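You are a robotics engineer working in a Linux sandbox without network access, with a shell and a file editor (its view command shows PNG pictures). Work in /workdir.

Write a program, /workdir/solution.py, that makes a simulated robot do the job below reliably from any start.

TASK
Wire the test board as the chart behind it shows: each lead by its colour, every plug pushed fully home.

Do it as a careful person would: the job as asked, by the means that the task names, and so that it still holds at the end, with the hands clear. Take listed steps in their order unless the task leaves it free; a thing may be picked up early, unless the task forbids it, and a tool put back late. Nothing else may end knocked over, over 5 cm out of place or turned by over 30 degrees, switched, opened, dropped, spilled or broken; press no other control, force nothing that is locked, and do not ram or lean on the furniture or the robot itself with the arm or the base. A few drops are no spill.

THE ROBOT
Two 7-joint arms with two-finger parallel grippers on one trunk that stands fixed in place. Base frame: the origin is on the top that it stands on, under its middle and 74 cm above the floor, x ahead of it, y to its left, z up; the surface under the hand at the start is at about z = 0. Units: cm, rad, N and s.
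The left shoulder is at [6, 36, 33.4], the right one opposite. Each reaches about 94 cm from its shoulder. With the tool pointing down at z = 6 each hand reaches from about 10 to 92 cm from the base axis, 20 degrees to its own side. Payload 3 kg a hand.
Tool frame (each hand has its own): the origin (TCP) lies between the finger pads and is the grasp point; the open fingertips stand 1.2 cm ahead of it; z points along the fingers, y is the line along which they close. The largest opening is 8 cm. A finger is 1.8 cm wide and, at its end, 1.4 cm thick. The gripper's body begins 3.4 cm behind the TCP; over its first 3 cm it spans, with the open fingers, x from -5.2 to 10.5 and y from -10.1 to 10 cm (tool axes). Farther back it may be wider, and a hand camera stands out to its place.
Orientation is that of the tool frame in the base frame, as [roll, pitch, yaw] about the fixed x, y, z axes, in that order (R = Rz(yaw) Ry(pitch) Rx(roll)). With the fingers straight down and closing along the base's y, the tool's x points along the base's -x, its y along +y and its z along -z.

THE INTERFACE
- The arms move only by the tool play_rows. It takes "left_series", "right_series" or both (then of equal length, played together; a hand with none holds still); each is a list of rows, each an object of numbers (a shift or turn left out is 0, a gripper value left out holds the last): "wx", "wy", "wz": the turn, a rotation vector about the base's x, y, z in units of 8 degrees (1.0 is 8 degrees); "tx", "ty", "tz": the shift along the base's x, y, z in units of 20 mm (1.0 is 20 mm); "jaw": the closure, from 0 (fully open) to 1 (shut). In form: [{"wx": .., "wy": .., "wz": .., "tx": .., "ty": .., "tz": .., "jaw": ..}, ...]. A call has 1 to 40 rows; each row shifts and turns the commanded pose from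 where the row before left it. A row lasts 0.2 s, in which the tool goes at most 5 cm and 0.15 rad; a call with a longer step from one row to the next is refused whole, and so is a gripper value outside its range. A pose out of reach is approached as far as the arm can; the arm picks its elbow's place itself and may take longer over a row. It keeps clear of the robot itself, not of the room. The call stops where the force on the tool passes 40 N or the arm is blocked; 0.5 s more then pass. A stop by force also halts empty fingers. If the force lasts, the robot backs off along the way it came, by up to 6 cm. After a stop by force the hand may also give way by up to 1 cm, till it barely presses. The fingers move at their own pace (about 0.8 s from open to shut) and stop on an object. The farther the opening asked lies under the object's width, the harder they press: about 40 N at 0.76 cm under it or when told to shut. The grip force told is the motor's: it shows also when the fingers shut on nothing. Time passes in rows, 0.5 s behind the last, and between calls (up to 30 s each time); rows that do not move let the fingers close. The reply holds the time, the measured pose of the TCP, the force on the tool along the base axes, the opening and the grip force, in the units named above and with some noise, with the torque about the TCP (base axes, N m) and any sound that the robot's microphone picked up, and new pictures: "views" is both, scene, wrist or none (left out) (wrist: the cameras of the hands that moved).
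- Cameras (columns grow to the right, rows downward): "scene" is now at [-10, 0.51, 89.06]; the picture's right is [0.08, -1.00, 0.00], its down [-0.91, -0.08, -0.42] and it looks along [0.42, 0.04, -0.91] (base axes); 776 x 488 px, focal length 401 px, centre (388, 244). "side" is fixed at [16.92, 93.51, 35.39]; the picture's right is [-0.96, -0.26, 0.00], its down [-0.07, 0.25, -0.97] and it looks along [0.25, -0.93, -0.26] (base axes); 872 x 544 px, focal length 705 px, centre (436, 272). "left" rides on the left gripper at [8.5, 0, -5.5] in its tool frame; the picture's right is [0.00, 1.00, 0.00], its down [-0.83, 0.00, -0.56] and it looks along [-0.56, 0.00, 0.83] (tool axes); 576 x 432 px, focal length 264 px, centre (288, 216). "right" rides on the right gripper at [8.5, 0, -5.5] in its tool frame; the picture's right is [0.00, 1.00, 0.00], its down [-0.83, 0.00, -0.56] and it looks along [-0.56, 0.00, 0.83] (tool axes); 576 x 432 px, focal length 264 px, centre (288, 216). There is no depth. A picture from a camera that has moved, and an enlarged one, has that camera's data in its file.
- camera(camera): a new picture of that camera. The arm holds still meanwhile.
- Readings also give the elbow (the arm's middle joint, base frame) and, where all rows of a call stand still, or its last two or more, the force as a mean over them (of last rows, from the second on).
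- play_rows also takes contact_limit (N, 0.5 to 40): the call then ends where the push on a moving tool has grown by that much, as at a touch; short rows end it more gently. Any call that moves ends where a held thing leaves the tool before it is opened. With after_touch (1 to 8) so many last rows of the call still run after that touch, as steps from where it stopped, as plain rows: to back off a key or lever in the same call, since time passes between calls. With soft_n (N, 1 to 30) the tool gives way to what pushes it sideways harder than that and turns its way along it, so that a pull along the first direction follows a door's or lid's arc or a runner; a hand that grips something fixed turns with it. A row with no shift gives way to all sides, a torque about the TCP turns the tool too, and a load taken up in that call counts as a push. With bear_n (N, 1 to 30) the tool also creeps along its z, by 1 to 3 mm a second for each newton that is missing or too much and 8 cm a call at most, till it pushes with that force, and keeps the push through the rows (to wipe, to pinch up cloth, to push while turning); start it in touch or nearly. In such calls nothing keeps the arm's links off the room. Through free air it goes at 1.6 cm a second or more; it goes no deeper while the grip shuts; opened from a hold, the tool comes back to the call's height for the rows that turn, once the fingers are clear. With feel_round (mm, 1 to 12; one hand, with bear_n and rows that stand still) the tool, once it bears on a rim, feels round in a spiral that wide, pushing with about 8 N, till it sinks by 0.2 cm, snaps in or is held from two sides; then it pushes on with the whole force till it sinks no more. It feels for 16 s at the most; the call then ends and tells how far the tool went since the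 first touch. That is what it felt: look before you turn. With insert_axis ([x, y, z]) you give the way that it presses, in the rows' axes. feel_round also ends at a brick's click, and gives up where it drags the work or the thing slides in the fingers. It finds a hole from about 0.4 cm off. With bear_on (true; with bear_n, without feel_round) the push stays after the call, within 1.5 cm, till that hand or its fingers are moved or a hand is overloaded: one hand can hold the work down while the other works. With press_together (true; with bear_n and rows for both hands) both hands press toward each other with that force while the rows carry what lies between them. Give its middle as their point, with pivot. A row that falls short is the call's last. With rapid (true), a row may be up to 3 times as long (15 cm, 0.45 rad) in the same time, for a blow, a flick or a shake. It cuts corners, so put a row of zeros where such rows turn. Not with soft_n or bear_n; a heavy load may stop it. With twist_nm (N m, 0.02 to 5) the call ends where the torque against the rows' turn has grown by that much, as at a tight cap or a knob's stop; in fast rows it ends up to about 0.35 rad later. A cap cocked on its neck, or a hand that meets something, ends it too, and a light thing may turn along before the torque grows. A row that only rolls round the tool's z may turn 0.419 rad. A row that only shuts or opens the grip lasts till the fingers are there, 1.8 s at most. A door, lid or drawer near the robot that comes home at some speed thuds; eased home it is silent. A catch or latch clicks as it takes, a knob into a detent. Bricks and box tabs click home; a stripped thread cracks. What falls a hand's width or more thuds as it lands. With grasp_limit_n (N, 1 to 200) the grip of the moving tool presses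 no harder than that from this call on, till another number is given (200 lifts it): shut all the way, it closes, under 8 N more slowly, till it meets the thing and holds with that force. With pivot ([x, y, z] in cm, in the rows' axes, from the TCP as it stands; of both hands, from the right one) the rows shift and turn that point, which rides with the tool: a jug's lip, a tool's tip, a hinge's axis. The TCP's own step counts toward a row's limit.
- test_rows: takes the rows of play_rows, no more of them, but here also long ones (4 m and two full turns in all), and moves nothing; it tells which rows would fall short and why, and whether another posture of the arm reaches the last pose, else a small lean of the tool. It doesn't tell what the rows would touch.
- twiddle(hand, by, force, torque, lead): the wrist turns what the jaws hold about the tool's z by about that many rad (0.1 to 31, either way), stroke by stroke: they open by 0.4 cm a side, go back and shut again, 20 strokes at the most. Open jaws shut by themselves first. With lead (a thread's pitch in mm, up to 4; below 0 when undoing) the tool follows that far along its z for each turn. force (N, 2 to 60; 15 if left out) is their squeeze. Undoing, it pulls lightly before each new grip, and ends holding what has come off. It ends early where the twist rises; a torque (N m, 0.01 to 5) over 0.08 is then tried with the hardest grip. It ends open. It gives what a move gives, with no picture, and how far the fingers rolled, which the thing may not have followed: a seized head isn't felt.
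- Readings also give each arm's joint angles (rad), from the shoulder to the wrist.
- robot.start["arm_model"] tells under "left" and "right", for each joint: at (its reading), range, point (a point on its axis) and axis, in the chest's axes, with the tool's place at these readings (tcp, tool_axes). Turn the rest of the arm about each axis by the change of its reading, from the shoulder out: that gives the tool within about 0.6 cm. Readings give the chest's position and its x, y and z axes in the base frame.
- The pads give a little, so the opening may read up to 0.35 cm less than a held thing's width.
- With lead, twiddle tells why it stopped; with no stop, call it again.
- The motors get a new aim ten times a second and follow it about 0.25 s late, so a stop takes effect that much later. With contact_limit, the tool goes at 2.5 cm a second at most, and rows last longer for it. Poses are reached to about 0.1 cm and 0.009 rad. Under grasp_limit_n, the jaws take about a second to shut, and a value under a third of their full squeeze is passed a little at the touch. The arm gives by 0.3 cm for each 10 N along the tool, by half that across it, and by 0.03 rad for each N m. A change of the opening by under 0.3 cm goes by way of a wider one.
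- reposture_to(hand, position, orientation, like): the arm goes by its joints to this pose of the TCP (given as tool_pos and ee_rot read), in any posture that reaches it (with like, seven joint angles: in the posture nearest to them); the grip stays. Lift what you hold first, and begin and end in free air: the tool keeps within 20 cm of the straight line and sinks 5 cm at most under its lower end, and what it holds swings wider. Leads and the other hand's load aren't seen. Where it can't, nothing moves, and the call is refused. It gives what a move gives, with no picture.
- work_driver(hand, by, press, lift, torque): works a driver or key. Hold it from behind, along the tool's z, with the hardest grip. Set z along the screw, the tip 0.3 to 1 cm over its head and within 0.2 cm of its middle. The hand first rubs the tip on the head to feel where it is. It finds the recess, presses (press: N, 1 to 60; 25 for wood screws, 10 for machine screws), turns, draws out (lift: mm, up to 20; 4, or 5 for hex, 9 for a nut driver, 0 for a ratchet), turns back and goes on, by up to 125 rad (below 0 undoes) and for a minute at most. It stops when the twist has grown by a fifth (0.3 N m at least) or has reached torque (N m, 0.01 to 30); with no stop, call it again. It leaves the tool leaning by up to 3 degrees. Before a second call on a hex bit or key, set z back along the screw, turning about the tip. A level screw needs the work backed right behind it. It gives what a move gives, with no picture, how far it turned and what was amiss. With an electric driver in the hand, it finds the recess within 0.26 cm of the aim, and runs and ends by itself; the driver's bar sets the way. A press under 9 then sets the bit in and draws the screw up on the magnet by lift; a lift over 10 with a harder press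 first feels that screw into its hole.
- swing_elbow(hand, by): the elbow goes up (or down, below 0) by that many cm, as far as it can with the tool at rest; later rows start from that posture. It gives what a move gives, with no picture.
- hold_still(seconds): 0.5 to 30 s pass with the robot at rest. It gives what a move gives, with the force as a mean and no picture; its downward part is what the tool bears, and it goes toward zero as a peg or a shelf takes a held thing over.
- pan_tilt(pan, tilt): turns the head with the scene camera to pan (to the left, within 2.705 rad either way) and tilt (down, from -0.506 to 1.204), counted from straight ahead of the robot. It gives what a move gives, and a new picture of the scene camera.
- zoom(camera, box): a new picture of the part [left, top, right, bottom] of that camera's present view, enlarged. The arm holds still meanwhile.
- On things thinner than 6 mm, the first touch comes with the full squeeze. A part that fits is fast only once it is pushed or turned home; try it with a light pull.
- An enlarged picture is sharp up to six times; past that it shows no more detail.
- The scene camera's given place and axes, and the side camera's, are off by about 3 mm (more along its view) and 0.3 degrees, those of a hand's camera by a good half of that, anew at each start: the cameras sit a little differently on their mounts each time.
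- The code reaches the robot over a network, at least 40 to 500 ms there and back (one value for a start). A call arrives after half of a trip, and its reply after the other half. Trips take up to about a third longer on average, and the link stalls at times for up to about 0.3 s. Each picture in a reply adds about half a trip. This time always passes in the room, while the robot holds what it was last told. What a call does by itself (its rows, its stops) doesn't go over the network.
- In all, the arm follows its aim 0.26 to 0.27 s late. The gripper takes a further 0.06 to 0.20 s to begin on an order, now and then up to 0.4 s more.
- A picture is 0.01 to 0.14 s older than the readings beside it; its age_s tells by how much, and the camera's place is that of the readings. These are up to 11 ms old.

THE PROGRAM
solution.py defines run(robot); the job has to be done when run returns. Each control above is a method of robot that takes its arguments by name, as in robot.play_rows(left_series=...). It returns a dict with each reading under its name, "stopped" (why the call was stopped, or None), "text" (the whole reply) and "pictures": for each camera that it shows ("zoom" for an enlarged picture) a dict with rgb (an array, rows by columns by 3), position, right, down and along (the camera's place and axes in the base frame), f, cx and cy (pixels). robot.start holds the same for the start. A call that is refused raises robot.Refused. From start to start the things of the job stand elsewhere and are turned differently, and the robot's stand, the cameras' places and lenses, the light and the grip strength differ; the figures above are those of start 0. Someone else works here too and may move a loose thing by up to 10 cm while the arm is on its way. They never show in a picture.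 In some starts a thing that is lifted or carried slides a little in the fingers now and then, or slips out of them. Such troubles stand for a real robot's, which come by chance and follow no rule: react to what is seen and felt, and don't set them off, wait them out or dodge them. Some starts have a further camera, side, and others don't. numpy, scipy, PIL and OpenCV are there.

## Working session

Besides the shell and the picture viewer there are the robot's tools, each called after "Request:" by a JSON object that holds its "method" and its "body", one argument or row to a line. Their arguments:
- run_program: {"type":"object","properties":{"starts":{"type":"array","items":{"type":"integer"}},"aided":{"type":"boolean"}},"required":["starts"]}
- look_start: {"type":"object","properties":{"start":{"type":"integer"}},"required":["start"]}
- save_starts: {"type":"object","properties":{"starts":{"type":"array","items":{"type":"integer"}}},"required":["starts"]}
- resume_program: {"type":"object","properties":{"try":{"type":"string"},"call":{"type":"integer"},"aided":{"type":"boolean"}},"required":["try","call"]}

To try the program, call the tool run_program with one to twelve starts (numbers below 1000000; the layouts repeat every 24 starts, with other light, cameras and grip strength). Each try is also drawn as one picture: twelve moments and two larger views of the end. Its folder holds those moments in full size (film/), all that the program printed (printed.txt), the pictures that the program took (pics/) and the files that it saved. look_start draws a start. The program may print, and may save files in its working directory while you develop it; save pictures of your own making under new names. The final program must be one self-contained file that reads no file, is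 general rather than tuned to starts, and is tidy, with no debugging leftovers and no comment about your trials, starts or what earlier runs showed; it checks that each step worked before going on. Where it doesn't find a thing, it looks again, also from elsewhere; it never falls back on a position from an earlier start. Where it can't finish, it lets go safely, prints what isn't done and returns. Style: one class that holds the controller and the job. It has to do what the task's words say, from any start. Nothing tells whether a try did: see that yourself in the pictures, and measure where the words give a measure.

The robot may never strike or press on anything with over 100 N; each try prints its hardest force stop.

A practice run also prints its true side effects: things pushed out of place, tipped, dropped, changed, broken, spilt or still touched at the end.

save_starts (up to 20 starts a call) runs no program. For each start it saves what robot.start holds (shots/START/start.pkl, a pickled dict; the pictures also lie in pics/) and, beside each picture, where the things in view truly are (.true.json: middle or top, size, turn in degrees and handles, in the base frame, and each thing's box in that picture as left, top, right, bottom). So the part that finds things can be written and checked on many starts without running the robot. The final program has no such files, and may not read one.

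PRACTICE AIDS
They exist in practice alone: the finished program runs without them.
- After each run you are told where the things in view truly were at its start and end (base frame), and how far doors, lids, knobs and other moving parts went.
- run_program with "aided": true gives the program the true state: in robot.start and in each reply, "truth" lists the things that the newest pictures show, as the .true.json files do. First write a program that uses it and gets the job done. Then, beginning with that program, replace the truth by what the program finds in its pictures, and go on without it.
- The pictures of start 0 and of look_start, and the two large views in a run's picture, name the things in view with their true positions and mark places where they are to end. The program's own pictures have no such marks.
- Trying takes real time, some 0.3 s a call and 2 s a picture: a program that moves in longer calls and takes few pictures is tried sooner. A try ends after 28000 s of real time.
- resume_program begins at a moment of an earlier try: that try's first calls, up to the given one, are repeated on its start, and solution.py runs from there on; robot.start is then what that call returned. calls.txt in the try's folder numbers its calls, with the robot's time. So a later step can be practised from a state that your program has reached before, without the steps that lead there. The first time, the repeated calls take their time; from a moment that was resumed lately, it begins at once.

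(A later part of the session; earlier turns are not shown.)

```bash
cd /workdir && cat src/10_head.py src/20_vision.py
```

```text
"""Wires the test board as the chart behind it shows.

The head camera reads the chart and the sockets' labels and maps the leads on the table.
The hand cameras measure the sockets and each plug, on the table and in the fingers.
Lengths are in cm, angles in rad, forces in N.
"""
from itertools import permutations, product
from types import SimpleNamespace

import cv2
import numpy as np
from scipy.ndimage import distance_transform_edt, median_filter
from scipy.optimize import linear_sum_assignment
from scipy.spatial.transform import Rotation

HANDS = ("left", "right")
OTHER = {"left": "right", "right": "left"}
UP = np.array([0.0, 0.0, 1.0])
TOOL_DOWN = np.diag([-1.0, 1.0, -1.0])

# Colours as (log R/G, log B/G), counted from the table's own, which cancels a camera's cast.
TINTS = {"red": (1.05, 0.04), "yellow": (0.28, -1.35), "green": (-0.77, -0.31),
         "blue": (-0.41, 0.74), "white": (0.11, 0.09)}
COLOURS = list(TINTS)

# A plug's own axes: x toward its tip, z up; the origin is the middle of its body.
BODY = np.array([1.4, 0.85, 0.75])      # half sizes
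BEVEL = 0.16
BOOT_END = 2.4                          # behind the origin
TIP_LENGTH = {"square": 1.28, "round": 1.0}
CABLE = 34.6                            # from boot to boot
SLACK = 25.0                            # how far apart two plugs can be with no pull on the cable

# The board's own axes: depth into its front, across to the left, up.
SOCKET_Z, DEVICE_TOP, KNOB_TOP, PLANK_TOP = 4.0, 7.0, 8.4, 1.0
LABEL_DEPTH, PLANK_LIP = 1.0, 0.5
OUTLINE = {"square": (1.34, 0.95), "round": (0.72, 0.72)}

# The map of the table: a view from straight above.
MAP_X, MAP_Y, MAP_SCALE = (4.0, 58.0), (-60.0, 60.0), 10

# The hand.
ROW_KEYS = ("tx", "ty", "tz", "wx", "wy", "wz")
LEAN = 0.21                             # of the fingers toward the board, so that the hand clears it
FINGER_END, FINGER_HALF, FINGER_THICK = 1.25, 0.9, 1.42
HELD_WIDTH, ON_SIDE = (1.52, 1.72), (1.35, 1.52)
SHOULDER = {"left": (6.0, 36.0, 33.4), "right": (6.0, -36.0, 33.4)}
WRIST_BACK, WRIST_ASIDE = 20.7, 8.8     # from the TCP to the wrist's centre
PARK = {"left": (40.0, 62.0, 42.0), "right": (40.0, -62.0, 42.0)}
FLIGHT_Z, CARRY_Z, HIGH_Z = 12.0, 6.8, 16.0
GENTLE = 3.5                            # a pull that leaves a plug in its socket

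# Ways to take a plug, the plainest first: cost, skew of the hand against the plug, its lean,
# how far behind the plug's middle it grips, and how much wider than the plug it opens.
BODY_GRIPS = sorted(
    (4 * skew ** 2 + abs(skew) + lean_cost + back_cost + slack_cost, skew, lean, back, slack)
    for skew in np.linspace(-0.6, 0.6, 9)
    for lean, lean_cost in ((LEAN, 0.0), (0.12, 0.3), (0.31, 0.2), (0.42, 0.5), (0.0, 0.1), (-0.25, 0.3))
    for back, back_cost in ((0.35, 0.0), (0.85, 0.4))
    for slack, slack_cost in ((1.5, 0.0), (0.8, 0.3)))
WIRING_GRIPS = [grip for grip in BODY_GRIPS if grip[2] > 0.1]
CABLE_GRIPS = sorted(
    (2.5 + 2 * skew ** 2 + abs(lean) + 0.25 * back, skew, lean, back, 1.4)
    for skew in np.linspace(-0.8, 0.8, 5) for lean in (0.0, LEAN, 0.4) for back in np.arange(3.0, 12.0))

# ---------------------------------------------------------------- geometry

def wrap(angle):
    return (angle + np.pi) % (2 * np.pi) - np.pi


def heading(yaw):
    return np.stack([np.cos(yaw), np.sin(yaw), np.zeros_like(yaw)], -1)


def turned(yaw, rise=0.0, roll=0.0):
    """Axes whose x points along yaw and is raised by rise."""
    angles = np.stack(np.broadcast_arrays(roll, -np.asarray(rise), yaw), -1)
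    return Rotation.from_euler("xyz", angles).as_matrix()


def tool_axes(yaw, lean=0.0):
    """Fingers down, their tips leaning along yaw, the camera trailing."""
    return turned(yaw, lean) @ TOOL_DOWN


def at_height(points, z):
    return points * (1 - UP) + z * UP


def cube(half):
    """Six points round the origin that span a ball of this radius."""
    return half * np.vstack([np.eye(3), -np.eye(3)])


def project(pic, points):
    rel = np.asarray(points, float) - pic["position"]
    depth = np.maximum(rel @ pic["along"], 1e-3)
    return np.stack([pic["cx"] + pic["f"] * (rel @ pic["right"]) / depth,
                     pic["cy"] + pic["f"] * (rel @ pic["down"]) / depth], -1)


def triangulate(pics, pixels):
    """The point nearest to the rays of these pixels, and by how much it misses them."""
    rays = np.array([pic["along"] + ((u - pic["cx"]) * pic["right"] + (v - pic["cy"]) * pic["down"]) / pic["f"]
                     for pic, (u, v) in zip(pics, pixels)])
    across = np.array([np.eye(3) - np.outer(ray, ray) / (ray @ ray) for ray in rays])
    eyes = np.array([pic["position"] for pic in pics])
    point = np.linalg.solve(across.sum(0), np.einsum("nij,nj->i", across, eyes))
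    return point, np.linalg.norm(np.einsum("nij,nj->ni", across, point - eyes), axis=1).max()


def sample(image, pixels, outside=0.0):
    """The image's values at pixel positions given as an array of rows by columns by 2."""
    pixels = (np.clip(pixels, -1e4, 1e4) - 0.5).astype(np.float32)
    return cv2.remap(image, pixels[..., 0], pixels[..., 1], cv2.INTER_LINEAR,
                     borderMode=cv2.BORDER_CONSTANT, borderValue=(outside,) * 4)


def map_pixels(points):
    points = np.asarray(points, float)
    return np.stack([MAP_Y[1] - points[..., 1], MAP_X[1] - points[..., 0]], -1) * MAP_SCALE


def map_points(z):
    xs = MAP_X[1] - (np.arange((MAP_X[1] - MAP_X[0]) * MAP_SCALE) + 0.5) / MAP_SCALE
    ys = MAP_Y[1] - (np.arange((MAP_Y[1] - MAP_Y[0]) * MAP_SCALE) + 0.5) / MAP_SCALE
    x, y = np.meshgrid(xs, ys, indexing="ij")
    return np.stack([x, y, np.full_like(x, z)], -1)


def lattice(xs, ys, z=0.0):
    """The points of a level grid, as a list."""
    return np.array([(x, y, z) for x in xs for y in ys], float)


# ---------------------------------------------------------------- colours

def ramp(value, low, high):
    return np.clip((value - low) / (high - low), 0, 1)


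def table_shade(pic):
    """The log colour of the table in front of the board."""
    spots = lattice(np.arange(20, 42, 0.7), np.arange(-34, 34, 0.7))
    colours = sample(pic["rgb"].astype(np.float32), project(pic, spots)[None], np.nan)[0]
    return np.nanmedian(np.log(colours + 4), 0)


def tints(rgb, shade):
    """Per pixel: log R/G, log B/G and log brightness, each less the table's."""
    log = np.log(np.asarray(rgb, np.float32) + 4) - shade.astype(np.float32)
    return np.stack([log[..., 0] - log[..., 1], log[..., 2] - log[..., 1], log.mean(-1)], -1)


def likeness(tint, target):
    """From 0 to 1: how well each pixel matches a colour, in any light."""
    size = np.hypot(*target)
    along = (tint[..., 0] * target[0] + tint[..., 1] * target[1]) / size
    aside = np.abs(tint[..., 0] * target[1] - tint[..., 1] * target[0]) / size
    if size < 0.2:
        match = ramp(along, 0.03, 0.09) * ramp(along, 0.34, 0.24) * ramp(aside, 0.17, 0.1)
    else:
        match = ramp(along, 0.2 * size, 0.6 * size) * ramp(aside - 0.25 * along, 0.18, 0.08)
    return match.astype(np.float32)


def plug_view(pic, shade, colour, centre):
    """Four values a pixel: how well it may show the plug near centre, and its log colour."""
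    rgb = cv2.GaussianBlur(pic["rgb"].astype(np.float32), (0, 0), 1.0)
    tint = tints(rgb, shade)
    core = sample(tint, project(pic, centre + 0.5 * (np.indices((3, 3, 3)).reshape(3, -1).T - 1))[None])[0]
    brightness = tint[..., 2] - np.percentile(core[:, 2], 70)
    if colour == "white":
        match = ramp(np.linalg.norm(tint[..., :2] - TINTS[colour], axis=-1), 0.2, 0.07) * ramp(brightness, -0.65, -0.3)
    else:
        match = likeness(tint, np.multiply(TINTS[colour], 0.7)) * ramp(brightness, -1.2, -0.7)
    return np.dstack([match, np.log(rgb + 8)]).astype(np.float32)


# ---------------------------------------------------------------- chart and labels

def lettering(rgb, corners):
    """The word inside a light quadrilateral, scaled to a standard size, and its shape."""
    corners = np.float32(corners)
    width = np.linalg.norm(corners[1] - corners[0]) / np.linalg.norm(corners[3] - corners[0])
    size = (int(60 * width), 60)
    frame = np.float32([(0, 0), (size[0], 0), size, (0, size[1])])
    grey = cv2.warpPerspective(cv2.cvtColor(rgb, cv2.COLOR_RGB2GRAY),
                               cv2.getPerspectiveTransform(corners, frame), size)[5:-5, 4:-4]
    paper, dark = np.percentile(grey, 80), np.percentile(grey, 2)
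    if paper - dark < 20:
        return None
    ink = ramp(grey.astype(np.float32), paper, dark).astype(np.float32)
    moments = cv2.moments(ramp(ink, 0.35, 0.7))
    middle = np.array([moments["m10"], moments["m01"]]) / moments["m00"] + 0.5
    spread = np.sqrt(np.array([moments["mu20"], moments["mu02"]]) / moments["m00"]) + 1e-3
    steps = np.stack(np.meshgrid(np.linspace(-2.1, 2.1, 90), np.linspace(-1.8, 1.8, 24)), -1)
    word = cv2.GaussianBlur(sample(cv2.blur(ink, (2, 2)), middle + steps * spread), (0, 0), 1.3)
    word = (word - word.mean()).ravel()
    return SimpleNamespace(ink=word / np.linalg.norm(word), shape=np.log(spread[0] / spread[1]))


def same_word(one, other):
    return float(one.ink @ other.ink) - 0.3 * max(0.0, abs(one.shape - other.shape) - 0.2)


def quadrilaterals(mask, least_area, most_area):
    """Corners, clockwise from the top left, of the four-sided patches of a mask."""
    count, parts, stats, _ = cv2.connectedComponentsWithStats(mask.astype(np.uint8), connectivity=4)
    found = []
    for index in range(1, count):
        left, top, width, height, area = stats[index]
        inside = 0 < left < mask.shape[1] - width and 0 < top < mask.shape[0] - height
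        if not inside or not 0.4 * least_area < area < most_area or width > 8 * height:
            continue
        rows, columns = np.nonzero(parts[top:top + height, left:left + width] == index)
        hull = cv2.convexHull(np.stack([columns + left, rows + top], 1).astype(np.float32))[:, 0]
        corners = hull[np.argmax(hull @ np.array([(-1, 1, 1, -1), (-1, -1, 1, 1)]), 0)]
        hull_area = cv2.contourArea(hull)
        shortest = np.linalg.norm(corners - np.roll(corners, 1, 0), axis=1).min()
        if shortest > 10 and least_area < hull_area < min(most_area, 1.15 * cv2.contourArea(corners)):
            found.append(corners)
    return found


def read_chart(pic):
    """The chart's rows, each a colour with the two words that it joins."""
    rgb = pic["rgb"]
    grey = cv2.GaussianBlur(cv2.cvtColor(rgb, cv2.COLOR_RGB2GRAY), (0, 0), 0.6).astype(np.float32)
    paper = cv2.morphologyEx(grey, cv2.MORPH_CLOSE, np.ones((15, 15), np.uint8))
    light = (grey > 0.86 * paper) & (grey > 0.75 * np.median(grey))
    boxes = [(box, lettering(rgb, box)) for box in quadrilaterals(light, 1100, 9000)]
    boxes = [(box, word) for box, word in boxes if word and np.ptp(box[:, 1]) > 20]
    rows = []
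    for box, word in boxes:
        start, height = box[1:3].mean(0), np.ptp(box[:, 1])
        for other, other_word in boxes:
            span = other[[0, 3]].mean(0) - start
            if span[0] < 3 * height or abs(span[1]) > 0.5 * height:
                continue
            band = start + np.linspace(0.15, 0.85, 15)[None, :, None] * span + 0.5
            beside = band + (0, 0.38 * height)
            colour, blank = (np.median(np.log(sample(rgb, line)[0] + 4.0), 0) for line in (band, beside))
            tint = tints(np.exp(colour) - 4, blank)[:2] + TINTS["white"]
            name = min(TINTS, key=lambda name: np.linalg.norm(tint - TINTS[name]))
            rows.append(SimpleNamespace(colour=name, words=(word, other_word)))
    return rows


def read_labels(pic, middle):
    """The labels on the devices' tops about this point: their places and words."""
    scale = 25
    ahead, across = np.meshgrid(-np.arange(-9, 9, 1 / scale), -np.arange(-19, 19, 1 / scale), indexing="ij")
    points = np.stack([middle[0] + ahead, middle[1] + across, np.full_like(ahead, DEVICE_TOP)], -1)
    pixels = project(pic, points)
    rgb = sample(pic["rgb"], pixels)
    white = rgb.min(2).astype(np.float32)
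    light = white > 0.62 * cv2.dilate(cv2.blur(white, (5, 5)), np.ones((scale, scale), np.uint8))
    light &= white > 0.55 * np.percentile(white, 97)
    labels = []
    for box in quadrilaterals(light, 2.2 * scale ** 2, 7.5 * scale ** 2):
        column, row = np.round(box.mean(0)).astype(int)
        width, height = (np.linalg.norm(box[k] - box[0]) / scale for k in (1, 3))
        whole = 12 < pixels[row, [int(box[0, 0]), int(box[1, 0])], 0].min() and \
            pixels[row, int(box[1, 0]), 0] < pic["rgb"].shape[1] - 12
        word = lettering(rgb, box)
        if whole and word and 1.0 < height < 1.5 and 2.3 < width < 5.4:
            labels.append(SimpleNamespace(place=points[row, column], word=word))
    return labels


def find_outline(pic, centre, yaw, shape, window):
    """The pixel at the middle of a socket's bright outline near centre, and its contrast."""
    scale, half = 40, 1.0
    steps = np.arange(-round((window + half) * scale), round((window + half) * scale) + 1) / scale
    across = turned(yaw)[:, 1]
    points = centre + steps[None, :, None] * across + steps[:, None, None] * UP
    grey = sample(np.log(pic["rgb"].mean(2, dtype=np.float32) + 10), project(pic, points), 4.0)
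    offsets = np.abs(np.arange(-half * scale, half * scale + 1) / scale)
    z, y = np.meshgrid(offsets, offsets, indexing="ij")
    width, height = OUTLINE[shape]
    off_line = np.hypot(y, z) - width / 2 if shape == "round" else np.maximum(y - width / 2, z - height / 2)
    line, margin = np.exp(-(off_line / 0.06) ** 2), np.exp(-(off_line / 0.16) ** 2)
    kernel = (line / line.sum() - margin / margin.sum()).astype(np.float32)
    ridge = np.minimum(cv2.morphologyEx(grey, cv2.MORPH_TOPHAT, np.ones((11, 11), np.uint8)), 0.45)
    response = cv2.matchTemplate(ridge, kernel, cv2.TM_CCORR)
    peak = np.unravel_index(np.argmax(response), response.shape)
    near = np.maximum(response - 0.75 * response[peak], 0)
    rows, columns = np.indices(response.shape)
    near *= np.hypot(rows - peak[0], columns - peak[1]) < 6
    if near.sum() <= 0:
        return project(pic, centre), 0.0
    shift = [(near * index).sum() / near.sum() / scale - window for index in (rows, columns)]
    return project(pic, centre + shift[0] * UP + shift[1] * across), float(response[peak])


# ---------------------------------------------------------------- plugs and cables

def colour_maps(views, shade, covered):
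    """For each colour, where on the table's map it shows. A view is a picture and its rows in use."""
    points = map_points(0.7)
    tint = np.zeros(points.shape, np.float32)
    seen = np.zeros(points.shape[:2], np.float32)
    for pic, rows in views:
        pixels = project(pic, points)
        margin = np.minimum(pixels, (pic["rgb"].shape[1], rows) - pixels).min(-1)
        better = (margin > np.maximum(seen, 1.5)) & ~covered
        rgb = cv2.GaussianBlur(pic["rgb"].astype(np.float32), (0, 0), 0.6)
        tint[better], seen[better] = tints(sample(rgb, pixels), shade)[better], margin[better]
    nearest_seen = distance_transform_edt(seen[2::5, 2::5] == 0, return_distances=False, return_indices=True)
    ground = median_filter(tint[2::5, 2::5][tuple(nearest_seen)], (15, 17, 1))
    tint -= cv2.resize(ground, seen.shape[::-1])
    maps = {name: likeness(tint, target) * (seen > 0) for name, target in TINTS.items()}
    maps["white"] *= ramp(tint[..., 2], 0.05, 0.2)
    return maps


def plug_pattern():
    """Spots round a plug seen from above, weighted by whether its colour belongs there."""
    groups = [(lattice(np.linspace(-1.15, 1.15, 6), np.linspace(-0.6, 0.6, 4)), 1.0),
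              (lattice(np.linspace(-3.2, -1.7, 5), [0.0]), 0.35),
              (lattice(np.linspace(-1.2, 1.2, 5), [-1.35, 1.35]), -0.5),
              (lattice([-2.2, -2.6], [-0.8, 0.8]), -0.25),
              (lattice([2.1], [-0.8, 0.0, 0.8]), -0.1),
              (lattice([3.3, 3.8], [-0.2, 0.0, 0.2]), -0.2)]
    return (np.concatenate([spots for spots, _ in groups]),
            np.concatenate([np.full(len(spots), weight / len(spots)) for spots, weight in groups]))


def find_plugs(mask, colour):
    """The plugs in one colour's map, the clearest first."""
    thickness = cv2.distanceTransform((mask > 0.4).astype(np.uint8), cv2.DIST_L2, 5) / MAP_SCALE
    ridge = (thickness > 0.45) & (thickness > cv2.dilate(thickness, np.ones((5, 5), np.uint8)) - 0.12)
    centres = map_points(BODY[2])[ridge & (thickness < 2.0)]
    centres = centres[::1 + len(centres) // 1500]
    if not len(centres):
        return []
    spots, weights = plug_pattern()
    yaws = np.radians(np.arange(-180, 180, 4))
    scores = np.stack([sample(mask, map_pixels(centres[:, None] + spots @ turned(yaw).T)) @ weights
                       for yaw in yaws], 1)
    plugs = []
    while scores.max() > 0.62:
        best, turn = np.unravel_index(np.argmax(scores), scores.shape)
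        near = np.linalg.norm(centres - centres[best], axis=1) < 1.5
        share = np.maximum(scores - scores[best, turn] + 0.04, 0) * near[:, None]
        share *= np.abs(wrap(yaws - yaws[turn])) < 0.5
        plugs.append(SimpleNamespace(
            colour=colour, score=float(scores[best, turn]), centre=share.sum(1) @ centres / share.sum(),
            yaw=float(np.angle(share.sum(0) @ np.exp(1j * yaws)))))
        offsets = np.abs((centres - plugs[-1].centre) @ turned(plugs[-1].yaw))
        scores[near | ((offsets[:, 0] < 3.6) & (offsets[:, 1] < 1.3))] = 0
    return plugs


def trace_cable(maps, plug, length):
    """Points every half cm along a plug's cable, also under other leads, and the yaw toward the plug."""
    support = cv2.GaussianBlur(np.maximum(maps[plug.colour], 0.5 * np.max(list(maps.values()), 0)), (0, 0), 1.2)
    points, yaws = (plug.centre - 1.5 * heading(plug.yaw))[None, None], np.array([[plug.yaw]])
    scores, bends = np.zeros(1), np.linspace(-0.32, 0.32, 9)
    for _ in range(int(2 * length)):
        turns = yaws[:, -1:] + bends
        ahead = points[:, -1:] - 0.5 * heading(turns)
        totals = (scores[:, None] + sample(support, map_pixels(ahead)) - 3 * bends ** 2).ravel()
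        ranked = np.argsort(-totals)
        states = np.round(np.dstack([ahead[..., :2], turns]).reshape(-1, 3)[ranked] / 0.1)
        best = ranked[np.sort(np.unique(states, axis=0, return_index=True)[1])[:200]]
        points = np.concatenate([points[best // len(bends)], ahead.reshape(-1, 1, 3)[best]], 1)
        yaws, scores = np.c_[yaws[best // len(bends)], turns.ravel()[best]], totals[best]
    count = 2 + np.argmax(np.cumsum(sample(maps[plug.colour], map_pixels(points[:1, 1:]))[0] - 0.15))
    return points[0, :count], yaws[0, :count]


def crossings(maps, upper, lower):
    """How far behind the lower plug the upper one's cable crosses over it: there the upper colour shows."""
    fine = [np.linspace(plug.line[:-1], plug.line[1:], 5, endpoint=False, axis=1).reshape(-1, 3) for plug in (upper, lower)]
    shown = [sample(maps[plug.colour], map_pixels(points)[None])[0] for plug, points in zip((upper, lower), fine)]
    close = np.linalg.norm(fine[0][:, None] - fine[1], axis=-1) < 0.15
    count, patches = cv2.connectedComponents(close.astype(np.uint8))
    for index in range(1, count):
        places = np.nonzero(patches == index)
        over, under = (values[where].min() / (np.median(values) + 0.1) for values, where in zip(shown, places))
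        if over > max(under, 0.3):
            yield 0.1 * places[1].mean() - 2.5


def cable_shapes(centres, yaw, other, side):
    """How a springy cable lies from a plug at each of these centres to its other end.

    side is 1 if that plug is the lead's left one, else -1.
    """
    share = (np.arange(34) + 0.5) / 34
    bows = np.stack([np.sin(np.pi * share), np.sin(2 * np.pi * share)])
    starts, end = centres - BOOT_END * heading(yaw), other.centre - BOOT_END * heading(other.yaw)
    plain = yaw + np.pi + (wrap(other.yaw - yaw) + side * np.pi) * share
    amounts = np.zeros((len(centres), 2))
    for _ in range(12):
        steps = CABLE / len(share) * heading(plain + amounts @ bows)
        slopes = (bows @ np.cross(UP, steps))[..., :2]
        miss = (end - starts - steps.sum(1))[:, :2, None]
        change = np.linalg.solve(slopes @ slopes.transpose(0, 2, 1) + 5 * np.eye(2), slopes @ miss)[..., 0]
        amounts += np.clip(change, -0.4, 0.4)
    return starts[:, None] + np.cumsum(steps, 1) - steps / 2


def distance_map(points, filled=False):
    """For each place on the map, how far it is from this line; below zero inside a filled one."""
    drawn = np.zeros(map_points(0.0).shape[:2], np.uint8)
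    line = [np.round(map_pixels(points)).astype(np.int32)]
    cv2.fillPoly(drawn, line, 1) if filled else cv2.polylines(drawn, line, False, 1)
    return (cv2.distanceTransform(1 - drawn, cv2.DIST_L2, 5) - cv2.distanceTransform(drawn, cv2.DIST_L2, 5)) / MAP_SCALE


def nearest(distances, lines):
    """The least value of a distance map along each of these lines."""
    return sample(distances, map_pixels(lines), 50.0).min(1)


def box_edges():
    """Spots on the edges of a plug's body, short of its bevel, and each edge's direction."""
    spots, ways = [], []
    for axis, way in enumerate(np.eye(3)):
        for corner in ((0, -1, -1), (0, -1, 1), (0, 1, -1), (0, 1, 1)):
            for step in np.linspace(-1, 1, 8):
                spots.append((np.roll(corner, axis) + step * way) * (BODY - BEVEL))
                ways.append(way)
    return np.array(spots), np.array(ways)


def outline_match(pic, view, centres, axes, margin):
    """For each pose of a plug's body: how well its outline parts the plug from the rest."""
    spots, ways = box_edges()
    eye = np.einsum("nji,nj->ni", axes, pic["position"] - centres)
    normals = np.cross(ways, eye[:, None] - spots)
    normals /= np.linalg.norm(normals, axis=-1, keepdims=True)
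    outward = np.sign(spots) * (1 - ways)
    normals *= np.sign((normals * outward).sum(-1, keepdims=True))
    on_rim = ramp((normals * outward + ways).min(-1), -0.06, 0.0)
    inside, outside = (
        sample(view, project(pic, centres[:, None] + (spots + reach * normals) @ axes.transpose(0, 2, 1)))
        for reach in (BEVEL - margin, BEVEL + margin))
    step = np.tanh(np.linalg.norm((inside - outside)[..., 1:], axis=-1) / 0.5)
    parting = inside[..., 0] - outside[..., 0] + step * ramp(inside[..., 0], -0.2, 0.5)
    return 0.5 * (parting * on_rim).sum(1) / np.maximum(on_rim.sum(1), 1)


def fit_plug(pic, shade, colour, poses, spread):
    """The pose of a plug's body that best fits the picture, with its score from 0 to 1.

    poses turns rows of parameters into centres and axes; zero is the pose that is expected,
    and spread tells how far from it each parameter is likely to be.
    """
    random = np.random.default_rng(0)
    mean, scatter = np.zeros(len(spread)), np.eye(len(spread))
    expected = poses(mean[None])[0][0]
    view = plug_view(pic, shade, colour, expected)
    scale = pic["f"] / np.linalg.norm(expected - pic["position"])
    for margin in (0.3, 0.22, 0.16, 0.12, 0.09, 0.07, 0.05, 0.05, 0.05):
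        trials = random.multivariate_normal(mean, scatter, 600)
        blurred = cv2.GaussianBlur(view, (0, 0), 0.5 * margin * scale)
        scores = outline_match(pic, blurred, *poses(trials * spread), margin)
        best = trials[np.argsort(scores - 0.015 * np.log1p(trials ** 2).sum(1))[-45:]]
        mean, scatter = best.mean(0), 1.6 * np.cov(best.T) + 1e-5 * np.eye(len(spread))
    centres, axes = poses(mean[None] * spread)
    score = outline_match(pic, view, centres, axes, 0.08)[0]
    return SimpleNamespace(centre=centres[0], axes=axes[0], values=mean * spread, score=float(score))


# ---------------------------------------------------------------- the hand

def hand_points(opening):
    """Points on the underside of the gripper and its camera, in the tool's frame."""
    fingers = opening / 2 + np.array([0.0, 0.7, FINGER_THICK])
    return np.concatenate([
        lattice((-FINGER_HALF, 0.0, FINGER_HALF), np.r_[fingers, -fingers], FINGER_END),
        lattice((-1.1, 0.0, 1.1), np.linspace(-1, 1, 11) * (opening / 2 + 2.4), -2.2),
        lattice((-1.8, 0.0, 1.8), np.linspace(-10.1, 10.1, 21), -3.4),
        lattice((-2.6, 2.6), np.linspace(-10.1, 10.1, 21), -6.5),
        lattice((-5.3, -3.8, -2.3), (-1.7, 0.0, 1.7), -4.3),
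        lattice((6.0, 8.0, 9.6), (-2.2, 0.0, 2.2), -5.0),
        lattice((10.9,), (-2.2, 0.0, 2.2), -6.9)])


def strain(hand, position, axes):
    """How far a pose takes an arm beyond its easy range: folded up, stretched out or at the other arm."""
    wrist = position - WRIST_BACK * axes[:, 2]
    own, other = (wrist - SHOULDER[side] for side in (hand, OTHER[hand]))
    reach = np.hypot(np.linalg.norm(own[..., :2], axis=-1) - WRIST_ASIDE, own[..., 2])
    return (1.2 * ramp(reach, 30.0, 22.0) + 8 * ramp(reach, 23.0, 19.0) + 1.2 * ramp(reach, 66.0, 70.0)
            + 8 * ramp(reach, 70.0, 74.0) + 8 * ramp(np.linalg.norm(other[..., :2], axis=-1), 20.0, 16.0))


def finger_prints(opening):
    """The ground that the fingers stand on and sweep as they close, x along their lean."""
    across = np.arange(0.8, opening / 2 + FINGER_THICK + 0.3, 0.2)
    return lattice(np.linspace(-1.0, 1.4, 11), np.r_[across, -across])


def grip_pose(plug, grip):
    """Completes a grip with the tool's pose and opening for a plug that lies there."""
    if grip.back < BODY[0]:
        grip.yaw, half = plug.yaw + grip.skew, BODY[1]
        point = plug.centre - grip.back * heading(grip.yaw)
    else:
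        index = min(int(2 * grip.back) - 3, len(plug.cable) - 1)
        point, grip.yaw, half = plug.cable[index], plug.yaws[index] + grip.skew, 0.3
    grip.axes = tool_axes(grip.yaw, grip.lean)
    grip.position = at_height(point, grip.clear + FINGER_END * np.cos(grip.lean) + FINGER_HALF * abs(np.sin(grip.lean)))
    grip.opening = 2 * (half + FINGER_HALF * abs(np.sin(grip.skew))) / np.cos(grip.skew) + grip.slack
    return grip
```

```bash
cd /workdir && sed -n 1,400p src/30_job.py
```

```text
# ---------------------------------------------------------------- the job

class Wiring:
    """The controller and the job. A step that fails raises RuntimeError and is tried anew."""

    def __init__(self, robot):
        self.robot, self.state = robot, robot.start
        self.postures, self.shades, self.mounts = {}, {}, {}
        for hand in HANDS:
            pic, (position, axes) = robot.start["pictures"][hand], self.pose(hand)
            self.mounts[hand] = dict(pic, position=(pic["position"] - position) @ axes,
                                     **{key: pic[key] @ axes for key in ("right", "down", "along")})
        self.scene, self.scene_shift = None, np.zeros(3)
        self.origin, self.yaw, self.span = None, 0.0, None
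        self.sockets, self.loops, self.zones, self.spots = [], {}, {}, None
        self.plugs, self.maps, self.sweeps = [], {}, {}
        self.misses, self.shifted, self.doubtful = [], [], False

    # ------------------------------------------------------------ moving

    def pose(self, hand):
        return (np.array(self.state[f"{hand}_tool_pos"]),
                Rotation.from_euler("xyz", self.state[f"{hand}_ee_rot"]).as_matrix())

    def rows(self, hand, waypoints, step, angle=0.13):
        """Rows that lead from the hand's pose through these poses in straight lines."""
        rows, (position, axes) = [], self.pose(hand)
        for target, target_axes in waypoints:
            shift, turn = target - position, Rotation.from_matrix(target_axes @ axes.T).as_rotvec()
            count = int(max(np.linalg.norm(shift) / step, np.linalg.norm(turn) / angle)) + 1
            rows += [dict(zip(ROW_KEYS, (np.r_[shift / 2, np.degrees(turn) / 8] / count).tolist()))] * count
            position, axes = target, target_axes
        return rows

    def play(self, hand, rows, **options):
        self.state = self.robot.play_rows(**{f"{hand}_series": rows}, **options)
        self.doubtful |= "pop" in self.state.get("heard", "")
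        return self.state["stopped"]

    def move(self, hand, *waypoints, step=4.0, opening=None, **options):
        """Goes through the poses, and tells whether the hand got to the last."""
        rows = self.rows(hand, waypoints, step) + [{"tx": 0.0}]
        if opening:
            rows[0] = dict(rows[0], jaw=1 - opening / 8)
        for first in range(0, len(rows), 40):
            if self.play(hand, rows[first:first + 40], **options):
                return False
        return np.linalg.norm(self.pose(hand)[0] - waypoints[-1][0]) < 0.8

    def flight(self, start, end):
        """A way between two poses that stays above the board."""
        return [(at_height(position, max(position[2], FLIGHT_Z)), axes) for position, axes in (start, end)] + [end]

    def fly(self, hand, position, axes, opening=None):
        if not self.move(hand, *self.flight(self.pose(hand), (position, axes)), opening=opening):
            raise RuntimeError(f"the {hand} hand fell short of its aim")

    def reaches(self, hand, *waypoints):
        rows = self.rows(hand, waypoints, np.inf, np.inf)
        return "fall short" not in self.robot.test_rows(**{f"{hand}_series": rows})["text"]

    def set_opening(self, hand, opening):
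        self.play(hand, [{"jaw": 1 - opening / 8}])
        return self.state[f"{hand}_width"]

    def grips(self, hand, widths=(0.06, 8.0)):
        """Whether the fingers press on something of such a width."""
        return widths[0] < self.state[f"{hand}_width"] < widths[1] and self.state[f"{hand}_grip_force"] > 10

    def park(self, hand):
        """Takes the hand out of the way of the head camera and the other arm, always in one posture."""
        place, axes = np.array(PARK[hand]), tool_axes(0.0)
        for tilt, back in ((0.0, 0.0), (-0.3, 0.0), (0.3, 5.0), (-0.3, 3.0)):
            here, present = self.pose(hand)
            if np.linalg.norm(here - place) > 2:
                self.move(hand, (np.array([here[0] - back, here[1], max(here[2], FLIGHT_Z)]), turned(0.0, tilt) @ present),
                          (np.array([40.0, here[1], max(here[2], 30.0)]), axes), (place, axes))
        joints = self.state[f"{hand}_joint angles"]
        posture = self.postures.setdefault(hand, joints)
        if self.pose(hand)[0][2] > 24 and np.abs(np.subtract(joints, posture)).max() > 0.5:
            self.state = self.robot.reposture_to(hand=hand, position=place.tolist(),
                                                 orientation=[np.pi, 0.0, np.pi], like=list(posture))

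    # ------------------------------------------------------------ looking

    def zoom(self, camera, points):
        """An enlarged picture that just holds these points."""
        view, shift = self.scene, self.scene_shift
        if camera in HANDS:
            mount, (position, axes), shift = self.mounts[camera], self.pose(camera), np.zeros(3)
            view = dict(mount, position=position + axes @ mount["position"],
                        **{key: axes @ mount[key] for key in ("right", "down", "along")})
        size, pixels = np.array(view["rgb"].shape[1::-1]), project(view, points - shift)
        half = size / 2 * np.clip((np.ptp(pixels, axis=0) / size).max(), 1 / 6, 1)
        middle = np.clip((pixels.min(0) + pixels.max(0)) / 2, half, size - half)
        box = np.clip([middle - half, middle + half], 0, size).ravel().tolist()
        pic = self.robot.zoom(camera=camera, box=box)["pictures"]["zoom"]
        return dict(pic, position=pic["position"] + shift)

    def from_board(self, points):
        """Depth behind the board's front, distance to the left and height."""
        return (points - self.origin) @ turned(self.yaw)

    def at_board(self, place, depth=0.0, across=0.0, up=0.0):
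        return place + turned(self.yaw) @ (depth, across, up)

    def read_task(self):
        """Finds the sockets by their labels, and in the chart the colour that belongs to each."""
        for pan, tilt in ((0.0, 1.05), (0.12, 0.95), (-0.12, 1.12), (0.0, 1.0)):
            self.state = self.robot.pan_tilt(pan=pan, tilt=tilt)
            self.scene = self.state["pictures"]["scene"]
            self.shades["scene"] = table_shade(self.scene)
            labels = self.find_labels(20 * pan)
            if len(labels) < 2:
                continue
            middle = np.mean([labels[0].place, labels[-1].place], 0) * (1, 1, 0)
            rows = read_chart(self.zoom("scene", middle + lattice((8, 26), (-29, 29), 14.0)))
            if len(rows) != len(TINTS) or {row.colour for row in rows} != set(TINTS):
                continue
            matches = np.array([[same_word(word, label.word) for label in labels]
                                for row in rows for word in row.words])
            words, chosen = linear_sum_assignment(-matches)
            if len(words) == len(matches) and matches[words, chosen].min() > 0.35:
                self.lay_out([(rows[word // 2].colour, labels[label].place)
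                              for word, label in zip(words, chosen)])
                return
        raise RuntimeError("the chart could not be matched with the board's labels")

    def find_labels(self, offset):
        """The row of labels on top of the devices, from left to right."""
        labels = []
        for y in np.array([37.5, 12.5, -12.5, -37.5]) + offset:
            middle = np.array([46.0, y, 0.0])
            pic = self.zoom("scene", middle + lattice((-9, 9), (-17, 17), DEVICE_TOP))
            labels += [label for label in read_labels(pic, middle)
                       if all(np.linalg.norm(label.place - known.place) > 1.5 for known in labels)]
        row_x = np.median([label.place[0] for label in labels] or [0])
        return sorted((label for label in labels if abs(label.place[0] - row_x) < 3),
                      key=lambda label: -label.place[1])

    def lay_out(self, labelled):
        """Sets up the board's frame and its sockets from the places of their labels."""
        places = np.array([place for _, place in labelled])
        self.yaw = -np.arctan(np.polyfit(places[:, 1], places[:, 0], 1)[0])
        self.origin = at_height(self.at_board(places.mean(0), -LABEL_DEPTH), 0.0)
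        across = self.from_board(places)[:, 1]
        self.span = (across.min() - 5.0, across.max() + 6.0)
        self.sockets = [SimpleNamespace(colour=colour, across=y, shape=None, seen={}, wired_by=None, home=False)
                        for (colour, _), y in zip(labelled, across)]
        self.sockets.sort(key=lambda socket: -socket.across)

    def place_of(self, socket):
        return self.at_board(self.origin, 0.0, socket.across, SOCKET_Z)

    def align_cameras(self):
        """Corrects the head camera's place by a socket that a hand's camera has measured."""
        socket = min(self.sockets, key=lambda socket: abs(socket.across))
        hand = HANDS[int(self.place_of(socket)[1] > 0)]
        self.scene_shift = at_height(self.measure(hand, socket) - self.place_of(socket), 0.0)
        self.origin = self.origin + self.scene_shift
        for colour in COLOURS:
            left, right = (self.plug_in(socket) for socket in self.sockets if socket.colour == colour)
            loop = cable_shapes(left.centre[None], self.yaw, right, 1)[0]
            self.loops[colour] = np.array([self.at_board(left.centre, 4), *loop, self.at_board(right.centre, 4)])
            self.zones[colour] = distance_map(self.loops[colour], True)
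        spots = lattice(self.origin[0] + np.arange(-24.5, -6, 1.5), np.arange(MAP_Y[0] + 7, MAP_Y[1] - 6, 1.5), BODY[2])
        self.spots = spots[np.min([strain(hand, spots, tool_axes(self.yaw, LEAN)) for hand in HANDS], 0) < 6]

    def plug_in(self, socket):
        return SimpleNamespace(colour=socket.colour, centre=self.at_board(self.place_of(socket), -BODY[0]), yaw=self.yaw)

    def on_map(self, points):
        """Where points above the table show on the head camera's map."""
        eye = self.scene["position"]
        return eye + (points - eye) * (eye[2] - 0.7) / (eye[2] - points[..., 2:])

    def measure(self, hand, socket):
        """Where a socket's mouth is, as this hand's camera sees it from two sides."""
        guess, axes = self.place_of(socket), tool_axes(self.yaw, LEAN)
        homeward = 1 if hand == "left" else -1
        for height, sides in ((5.0, (4.0, -4.0)), (4.0, (2.5, -2.5)), (5.0, (7.0, 0.0)), (6.5, (3.0, -3.0)), (4.0, (8.0, 2.0))):
            poses = [(self.at_board(guess, -4.5, homeward * side, height), axes) for side in sides]
            if hand in socket.seen or not self.reaches(hand, *self.flight(self.pose(hand), poses[0]), poses[1]):
                continue
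            self.fly(hand, *poses[0], opening=8.0)
            pics = [self.zoom(hand, guess + cube(2.6))]
            self.move(hand, poses[1])
            pics.append(self.zoom(hand, guess + cube(2.6)))
            sights = {shape: [find_outline(pic, guess, self.yaw, shape, 1.4) for pic in pics]
                      for shape in OUTLINE}
            shape = max(sights, key=lambda shape: min(contrast for _, contrast in sights[shape]))
            place, miss = triangulate(pics, [pixel for pixel, _ in sights[shape]])
            if miss < 0.08 and (np.abs(place - guess) < (1.6, 1.4, 0.6)).all():
                socket.seen[hand], socket.shape = place, shape
        if hand not in socket.seen:
            raise RuntimeError(f"a socket for the {socket.colour} lead was not found")
        return socket.seen[hand]

    def open_sockets(self, colour):
        return [socket for socket in self.sockets if socket.colour == colour and not socket.wired_by]

    def loops_on(self, plug):
        """Where wired leads lie on a loose plug or its cable: their colour, and how far behind its middle."""
        return [(colour, back) for colour, back in plug.covers if not self.open_sockets(colour)]

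    def survey(self):
        """Maps the cables and the loose plugs from the head camera."""
        for hand in HANDS:
            self.park(hand)
        pics = [self.zoom("scene", lattice((10, 52), (-3 * side, 60 * side))) for side in (1, -1)]
        self.read_table([(pic, pic["rgb"].shape[0]) for pic in pics], self.shades["scene"])

    def read_table(self, views, shade):
        """Finds the loose plugs, the socket that each is meant for, and the leads that lie on its cable."""
        depth, across, _ = np.moveaxis(self.from_board(map_points(0.0)), -1, 0)
        covered = (depth > -PLANK_LIP) & (across > self.span[0] - 0.5) & (across < self.span[1] + 0.5)
        self.maps, self.plugs = colour_maps(views, shade, covered), []
        wired = [self.plug_in(socket) for socket in self.sockets if socket.wired_by]
        for plug in wired:
            plug.centre = self.on_map(plug.centre)
        for colour, mask in self.maps.items():
            found = [plug for plug in find_plugs(mask, colour) if all(
                other.colour != colour or np.linalg.norm(plug.centre - other.centre) > 3 for other in wired)]
            wanted = len(self.open_sockets(colour))
            self.doubtful |= wanted < min(2, sum(plug.score > 1.1 for plug in found))
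            self.plugs += self.pair_off(found[:wanted], [socket for socket in self.sockets if socket.colour == colour])
        for plug in self.plugs + wired:
            plug.cable, plug.yaws = trace_cable(self.maps, plug, 19.0)
            plug.line = np.r_[plug.centre + np.outer(np.arange(2.5, -1.5, -0.5), heading(plug.yaw)), plug.cable]
            plug.covers, plug.pins = [], set()
        for upper, lower in permutations(self.plugs + wired, 2):
            for back in crossings(self.maps, upper, lower) if upper.colour != lower.colour else ():
                upper.pins.add(lower.colour)
                lower.covers.append((upper.colour, back))
        self.map_sweeps()

    def map_sweeps(self):
        """Maps how far each place is from each loose plug with its cable, and from each lead's way to the board."""
        for plug in self.plugs:
            outline = np.array([(2.6, 0, 0), (-1.4, 0, 0), (-1.4, 0.7, 0), (1.4, 0.7, 0), (1.4, -0.7, 0), (-1.4, -0.7, 0)])
            plug.distances = distance_map([*plug.centre + outline @ turned(plug.yaw).T, *plug.cable])
        for colour, loop in self.loops.items():
            points = np.concatenate([loop] + [plug.line for plug in self.plugs if plug.colour == colour])
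            self.sweeps[colour] = distance_map(cv2.convexHull(points[:, :2].astype(np.float32))[:, 0], True)

    def pair_off(self, plugs, sockets):
        """Gives a lead's loose plugs the sockets that keep it from crossing itself, and each its partner."""
        if len(plugs) == 2:
            leftward = np.cross(UP, heading(plugs[0].yaw) + heading(plugs[1].yaw))
            plugs.sort(key=lambda plug: -plug.centre @ leftward)
            ends = list(plugs)
        else:
            ends = [self.plug_in(socket) if socket.wired_by else None for socket in sockets]
            for plug in plugs:
                ends[min((0, 1), key=lambda end: (bool(ends[end]), np.linalg.norm(self.place_of(sockets[end]) - plug.centre)))] = plug
        for plug in plugs:
            end = int(plug is ends[1])
            plug.socket, plug.side, plug.partner = sockets[end], 1 - 2 * end, ends[1 - end]
        return plugs

    def search(self):
        """Maps the table anew from the hands' cameras, for plugs that the head camera missed."""
        views = []
        for hand, y in (("left", -26.0), ("left", 0.0), ("right", 26.0)):
            self.park(OTHER[hand])
            self.fly(hand, np.array([31.0, y, 25.0]), tool_axes(0.0), opening=8.0)
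            views.append((self.robot.camera(camera=hand)["pictures"][hand], 280))
        self.park("right")
        self.read_table(views, table_shade(views[1][0]))

    def refine(self, hand, plug):
        """Corrects a lying plug's place by the camera of the hand above it."""
        lift = np.mean([socket.seen[hand][2] - SOCKET_Z for socket in self.sockets if hand in socket.seen] or [0])
        pic = self.zoom(hand, plug.centre + cube(3.5))
        self.shades[hand] = np.median(np.log(pic["rgb"][::4, ::4].reshape(-1, 3) + 4.0), 0)

        def poses(values):
            return plug.centre + lift * UP + values[:, :2] @ turned(plug.yaw).T[:2], turned(plug.yaw + values[:, 2])

        fit = fit_plug(pic, self.shades[hand], plug.colour, poses, (0.5, 0.5, 0.08))
        if fit.score < 0.4 or np.linalg.norm(fit.values[:2]) > 1.6:
            raise RuntimeError(f"the {plug.colour} plug is no longer where it was")
        # The bright metal tip of a white plug can pass for part of its body.
        excess = max(0.0, fit.values[0] - 0.1) * (plug.colour == "white")
        return SimpleNamespace(centre=fit.centre - excess * heading(plug.yaw), yaw=plug.yaw + fit.values[2])

    def find_in_hand(self, hand, colour, held):
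        """The held plug's centre and axes in the tool's frame, starting from what was last known."""
        position, axes = self.pose(hand)
        centre, plug_axes = position + axes @ held.centre, axes @ held.axes
        pic = self.zoom(hand, centre + cube(3.2))

        def poses(values):
            return centre + values[:, :3] @ plug_axes.T, plug_axes @ turned(0.0, values[:, 3])

        fit = fit_plug(pic, self.shades[hand], colour, poses, (0.35, 0.2, 0.3, 0.18))
        if fit.score < 0.4:
            raise RuntimeError(f"the {colour} plug was not seen clearly in the fingers")
        return SimpleNamespace(centre=(fit.centre - position) @ axes, axes=axes.T @ fit.axes)

    def gap_at(self, socket):
        """How far the plug in this socket stands out of it; None if it isn't there."""
        hand = socket.wired_by
        home = self.at_board(socket.seen[hand], -BODY[0])
        self.fly(hand, self.at_board(home, -2.0, 0.0, 7.0), tool_axes(self.yaw, LEAN), opening=8.0)
        pic = self.zoom(hand, home + cube(2.6))

        def poses(values):
            return home + values @ turned(self.yaw).T, turned(np.full(len(values), self.yaw))

        fit = fit_plug(pic, self.shades[hand], socket.colour, poses, (0.5, 0.08, 0.01))
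        return -fit.values[0] if fit.score > 0.4 else None

    # ------------------------------------------------------------ planning

    def headroom(self, points):
        """The least height of these points over the table, the board and the plugs in it."""
        depth, across, height = self.from_board(points).T
        beside = (across < self.span[0] - 0.5) | (across > self.span[1] + 0.5)
        floor = np.select([beside, depth > 1.2, depth > -0.4, depth > -PLANK_LIP - 0.3],
                          [0.0, KNOB_TOP + 0.3, DEVICE_TOP + 0.2, PLANK_TOP + 0.2], 0.0)
        for socket in self.sockets:
            if socket.wired_by:
                over = (np.abs(across - socket.across) < BODY[1] + 0.4) & (depth > -BODY[0] - BOOT_END - 0.5)
                floor = np.where(over, np.maximum(floor, SOCKET_Z + BODY[2] + 0.2), floor)
        return (height - floor).min()

    def plugs_under(self, spots, but):
        """Whether any loose plug but this one lies under these spots."""
        for plug in self.plugs:
            along, across, _ = ((spots - plug.centre) @ turned(plug.yaw)).T
            half = np.where(np.abs(along) < BODY[0] + 0.1, BODY[1], np.where(along > 0, 0.6, 0.35))
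            if plug is not but and ((np.abs(along) < 2.8) & (np.abs(across) < half + 0.1)).any():
                return True
        return False

    def cables_under(self, spots, but):
        """The share of these spots with a cable on the table, and with one that hangs from the sockets."""
        raised = self.on_map(at_height(spots, np.interp(self.from_board(spots)[:, :1], (-15, -6), (0.7, SOCKET_Z))))
        wired = {socket.colour for socket in self.sockets if socket.wired_by}
        shares = []
        for points, colours in ((spots, COLOURS), (raised, wired)):
            apart = nearest(but.distances, points[:, None])
            shares.append(sum((sample(self.maps[colour], map_pixels(points)[None])
                               * (apart > (0.55 if colour == but.colour else 0.2))).mean() for colour in colours))
        return shares

    def grip_on(self, hand, plug, grips):
        """The least awkward of these grips for this hand; None if it has room for none."""
        best = None
        for cost, skew, lean, back, slack in grips:
            if best and cost >= best.cost:
                break
            on_body = back < BODY[0]
            grip = grip_pose(plug, SimpleNamespace(skew=skew, lean=lean, back=back, slack=slack, clear=0.2 + 0.1 * on_body))
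            cost += strain(hand, grip.position, grip.axes)
            if best and cost >= best.cost:
                continue
            spots = at_height(grip.position, 0.0) + finger_prints(grip.opening) @ turned(grip.yaw).T
            if self.headroom(grip.position + hand_points(grip.opening) @ grip.axes.T) < 0 or self.plugs_under(spots, plug):
                continue
            lying, hanging = self.cables_under(spots, plug)
            grip.cost = cost + (0.5 * (lying > 0.01) + 2 * lying if on_body else 30 * lying) + 3 * (hanging > 0.015) + 40 * hanging
            grip.clear += 0.25 * (on_body and lying > 0.01)
            if not best or grip.cost < best.cost:
                best = grip
        return best and grip_pose(plug, best)

    def trapped(self, colour, centres, yaw, cables):
        """How far this lead's loop, once wired, lies on a plug at these centres or on its cable: about 1 if it does.

        Near the board the loop hangs high enough to keep the fingers from a plug beside it.
        """
        zone, ends = self.zones[colour], centres[:, None] + np.outer((-BOOT_END, 2.6), heading(yaw))
        high = ramp(self.from_board(centres)[:, 0], -9.0, -5.0)
        apart = np.minimum(nearest(zone, centres[:, None]) - 1.8 - 1.2 * high, nearest(zone, ends))
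        return np.maximum((1 + 0.3 * high) * ramp(apart, 1.4, 0.0), 0.8 * ramp(nearest(zone, cables), 0.5, -1.5))

    def upset(self, plug, partners):
        """How much wiring this plug would cross its partner at each of these places, swing it round, or drag it.

        A partner near the board is dragged under the leads that hang from the sockets on its way.
        """
        places = self.from_board(partners)
        back, across, _ = (self.from_board(self.plug_in(plug.socket).centre) - places).T
        distance = np.hypot(back, across)
        swing = ramp(distance, 13, 29) * (0.9 + 0.03 * back)
        passed = [plug.side * (socket.across - places[:, 1]) for socket in self.sockets if socket.wired_by]
        under = np.any([(0 < ahead) & (ahead < 12) for ahead in passed], 0) * ramp(places[:, 0], -15, -10)
        return (12 * ramp(plug.side * across, 4, -1) + 7 * ramp(swing, 1.0, 1.65) + 10 * ramp(distance + 0.4 * back, 42, 52)
                + 8 * under * ramp(distance, 18, 26))

    def harms(self, plug, centres, yaw, cables, pins):
        """For each loose plug: what wiring it would risk with this one at each of these centres.

        A plug under a wired loop is trapped; one on the lead's way, or on its cable, is dragged along.
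        """
        harms = np.zeros((len(centres), len(self.plugs)))
```

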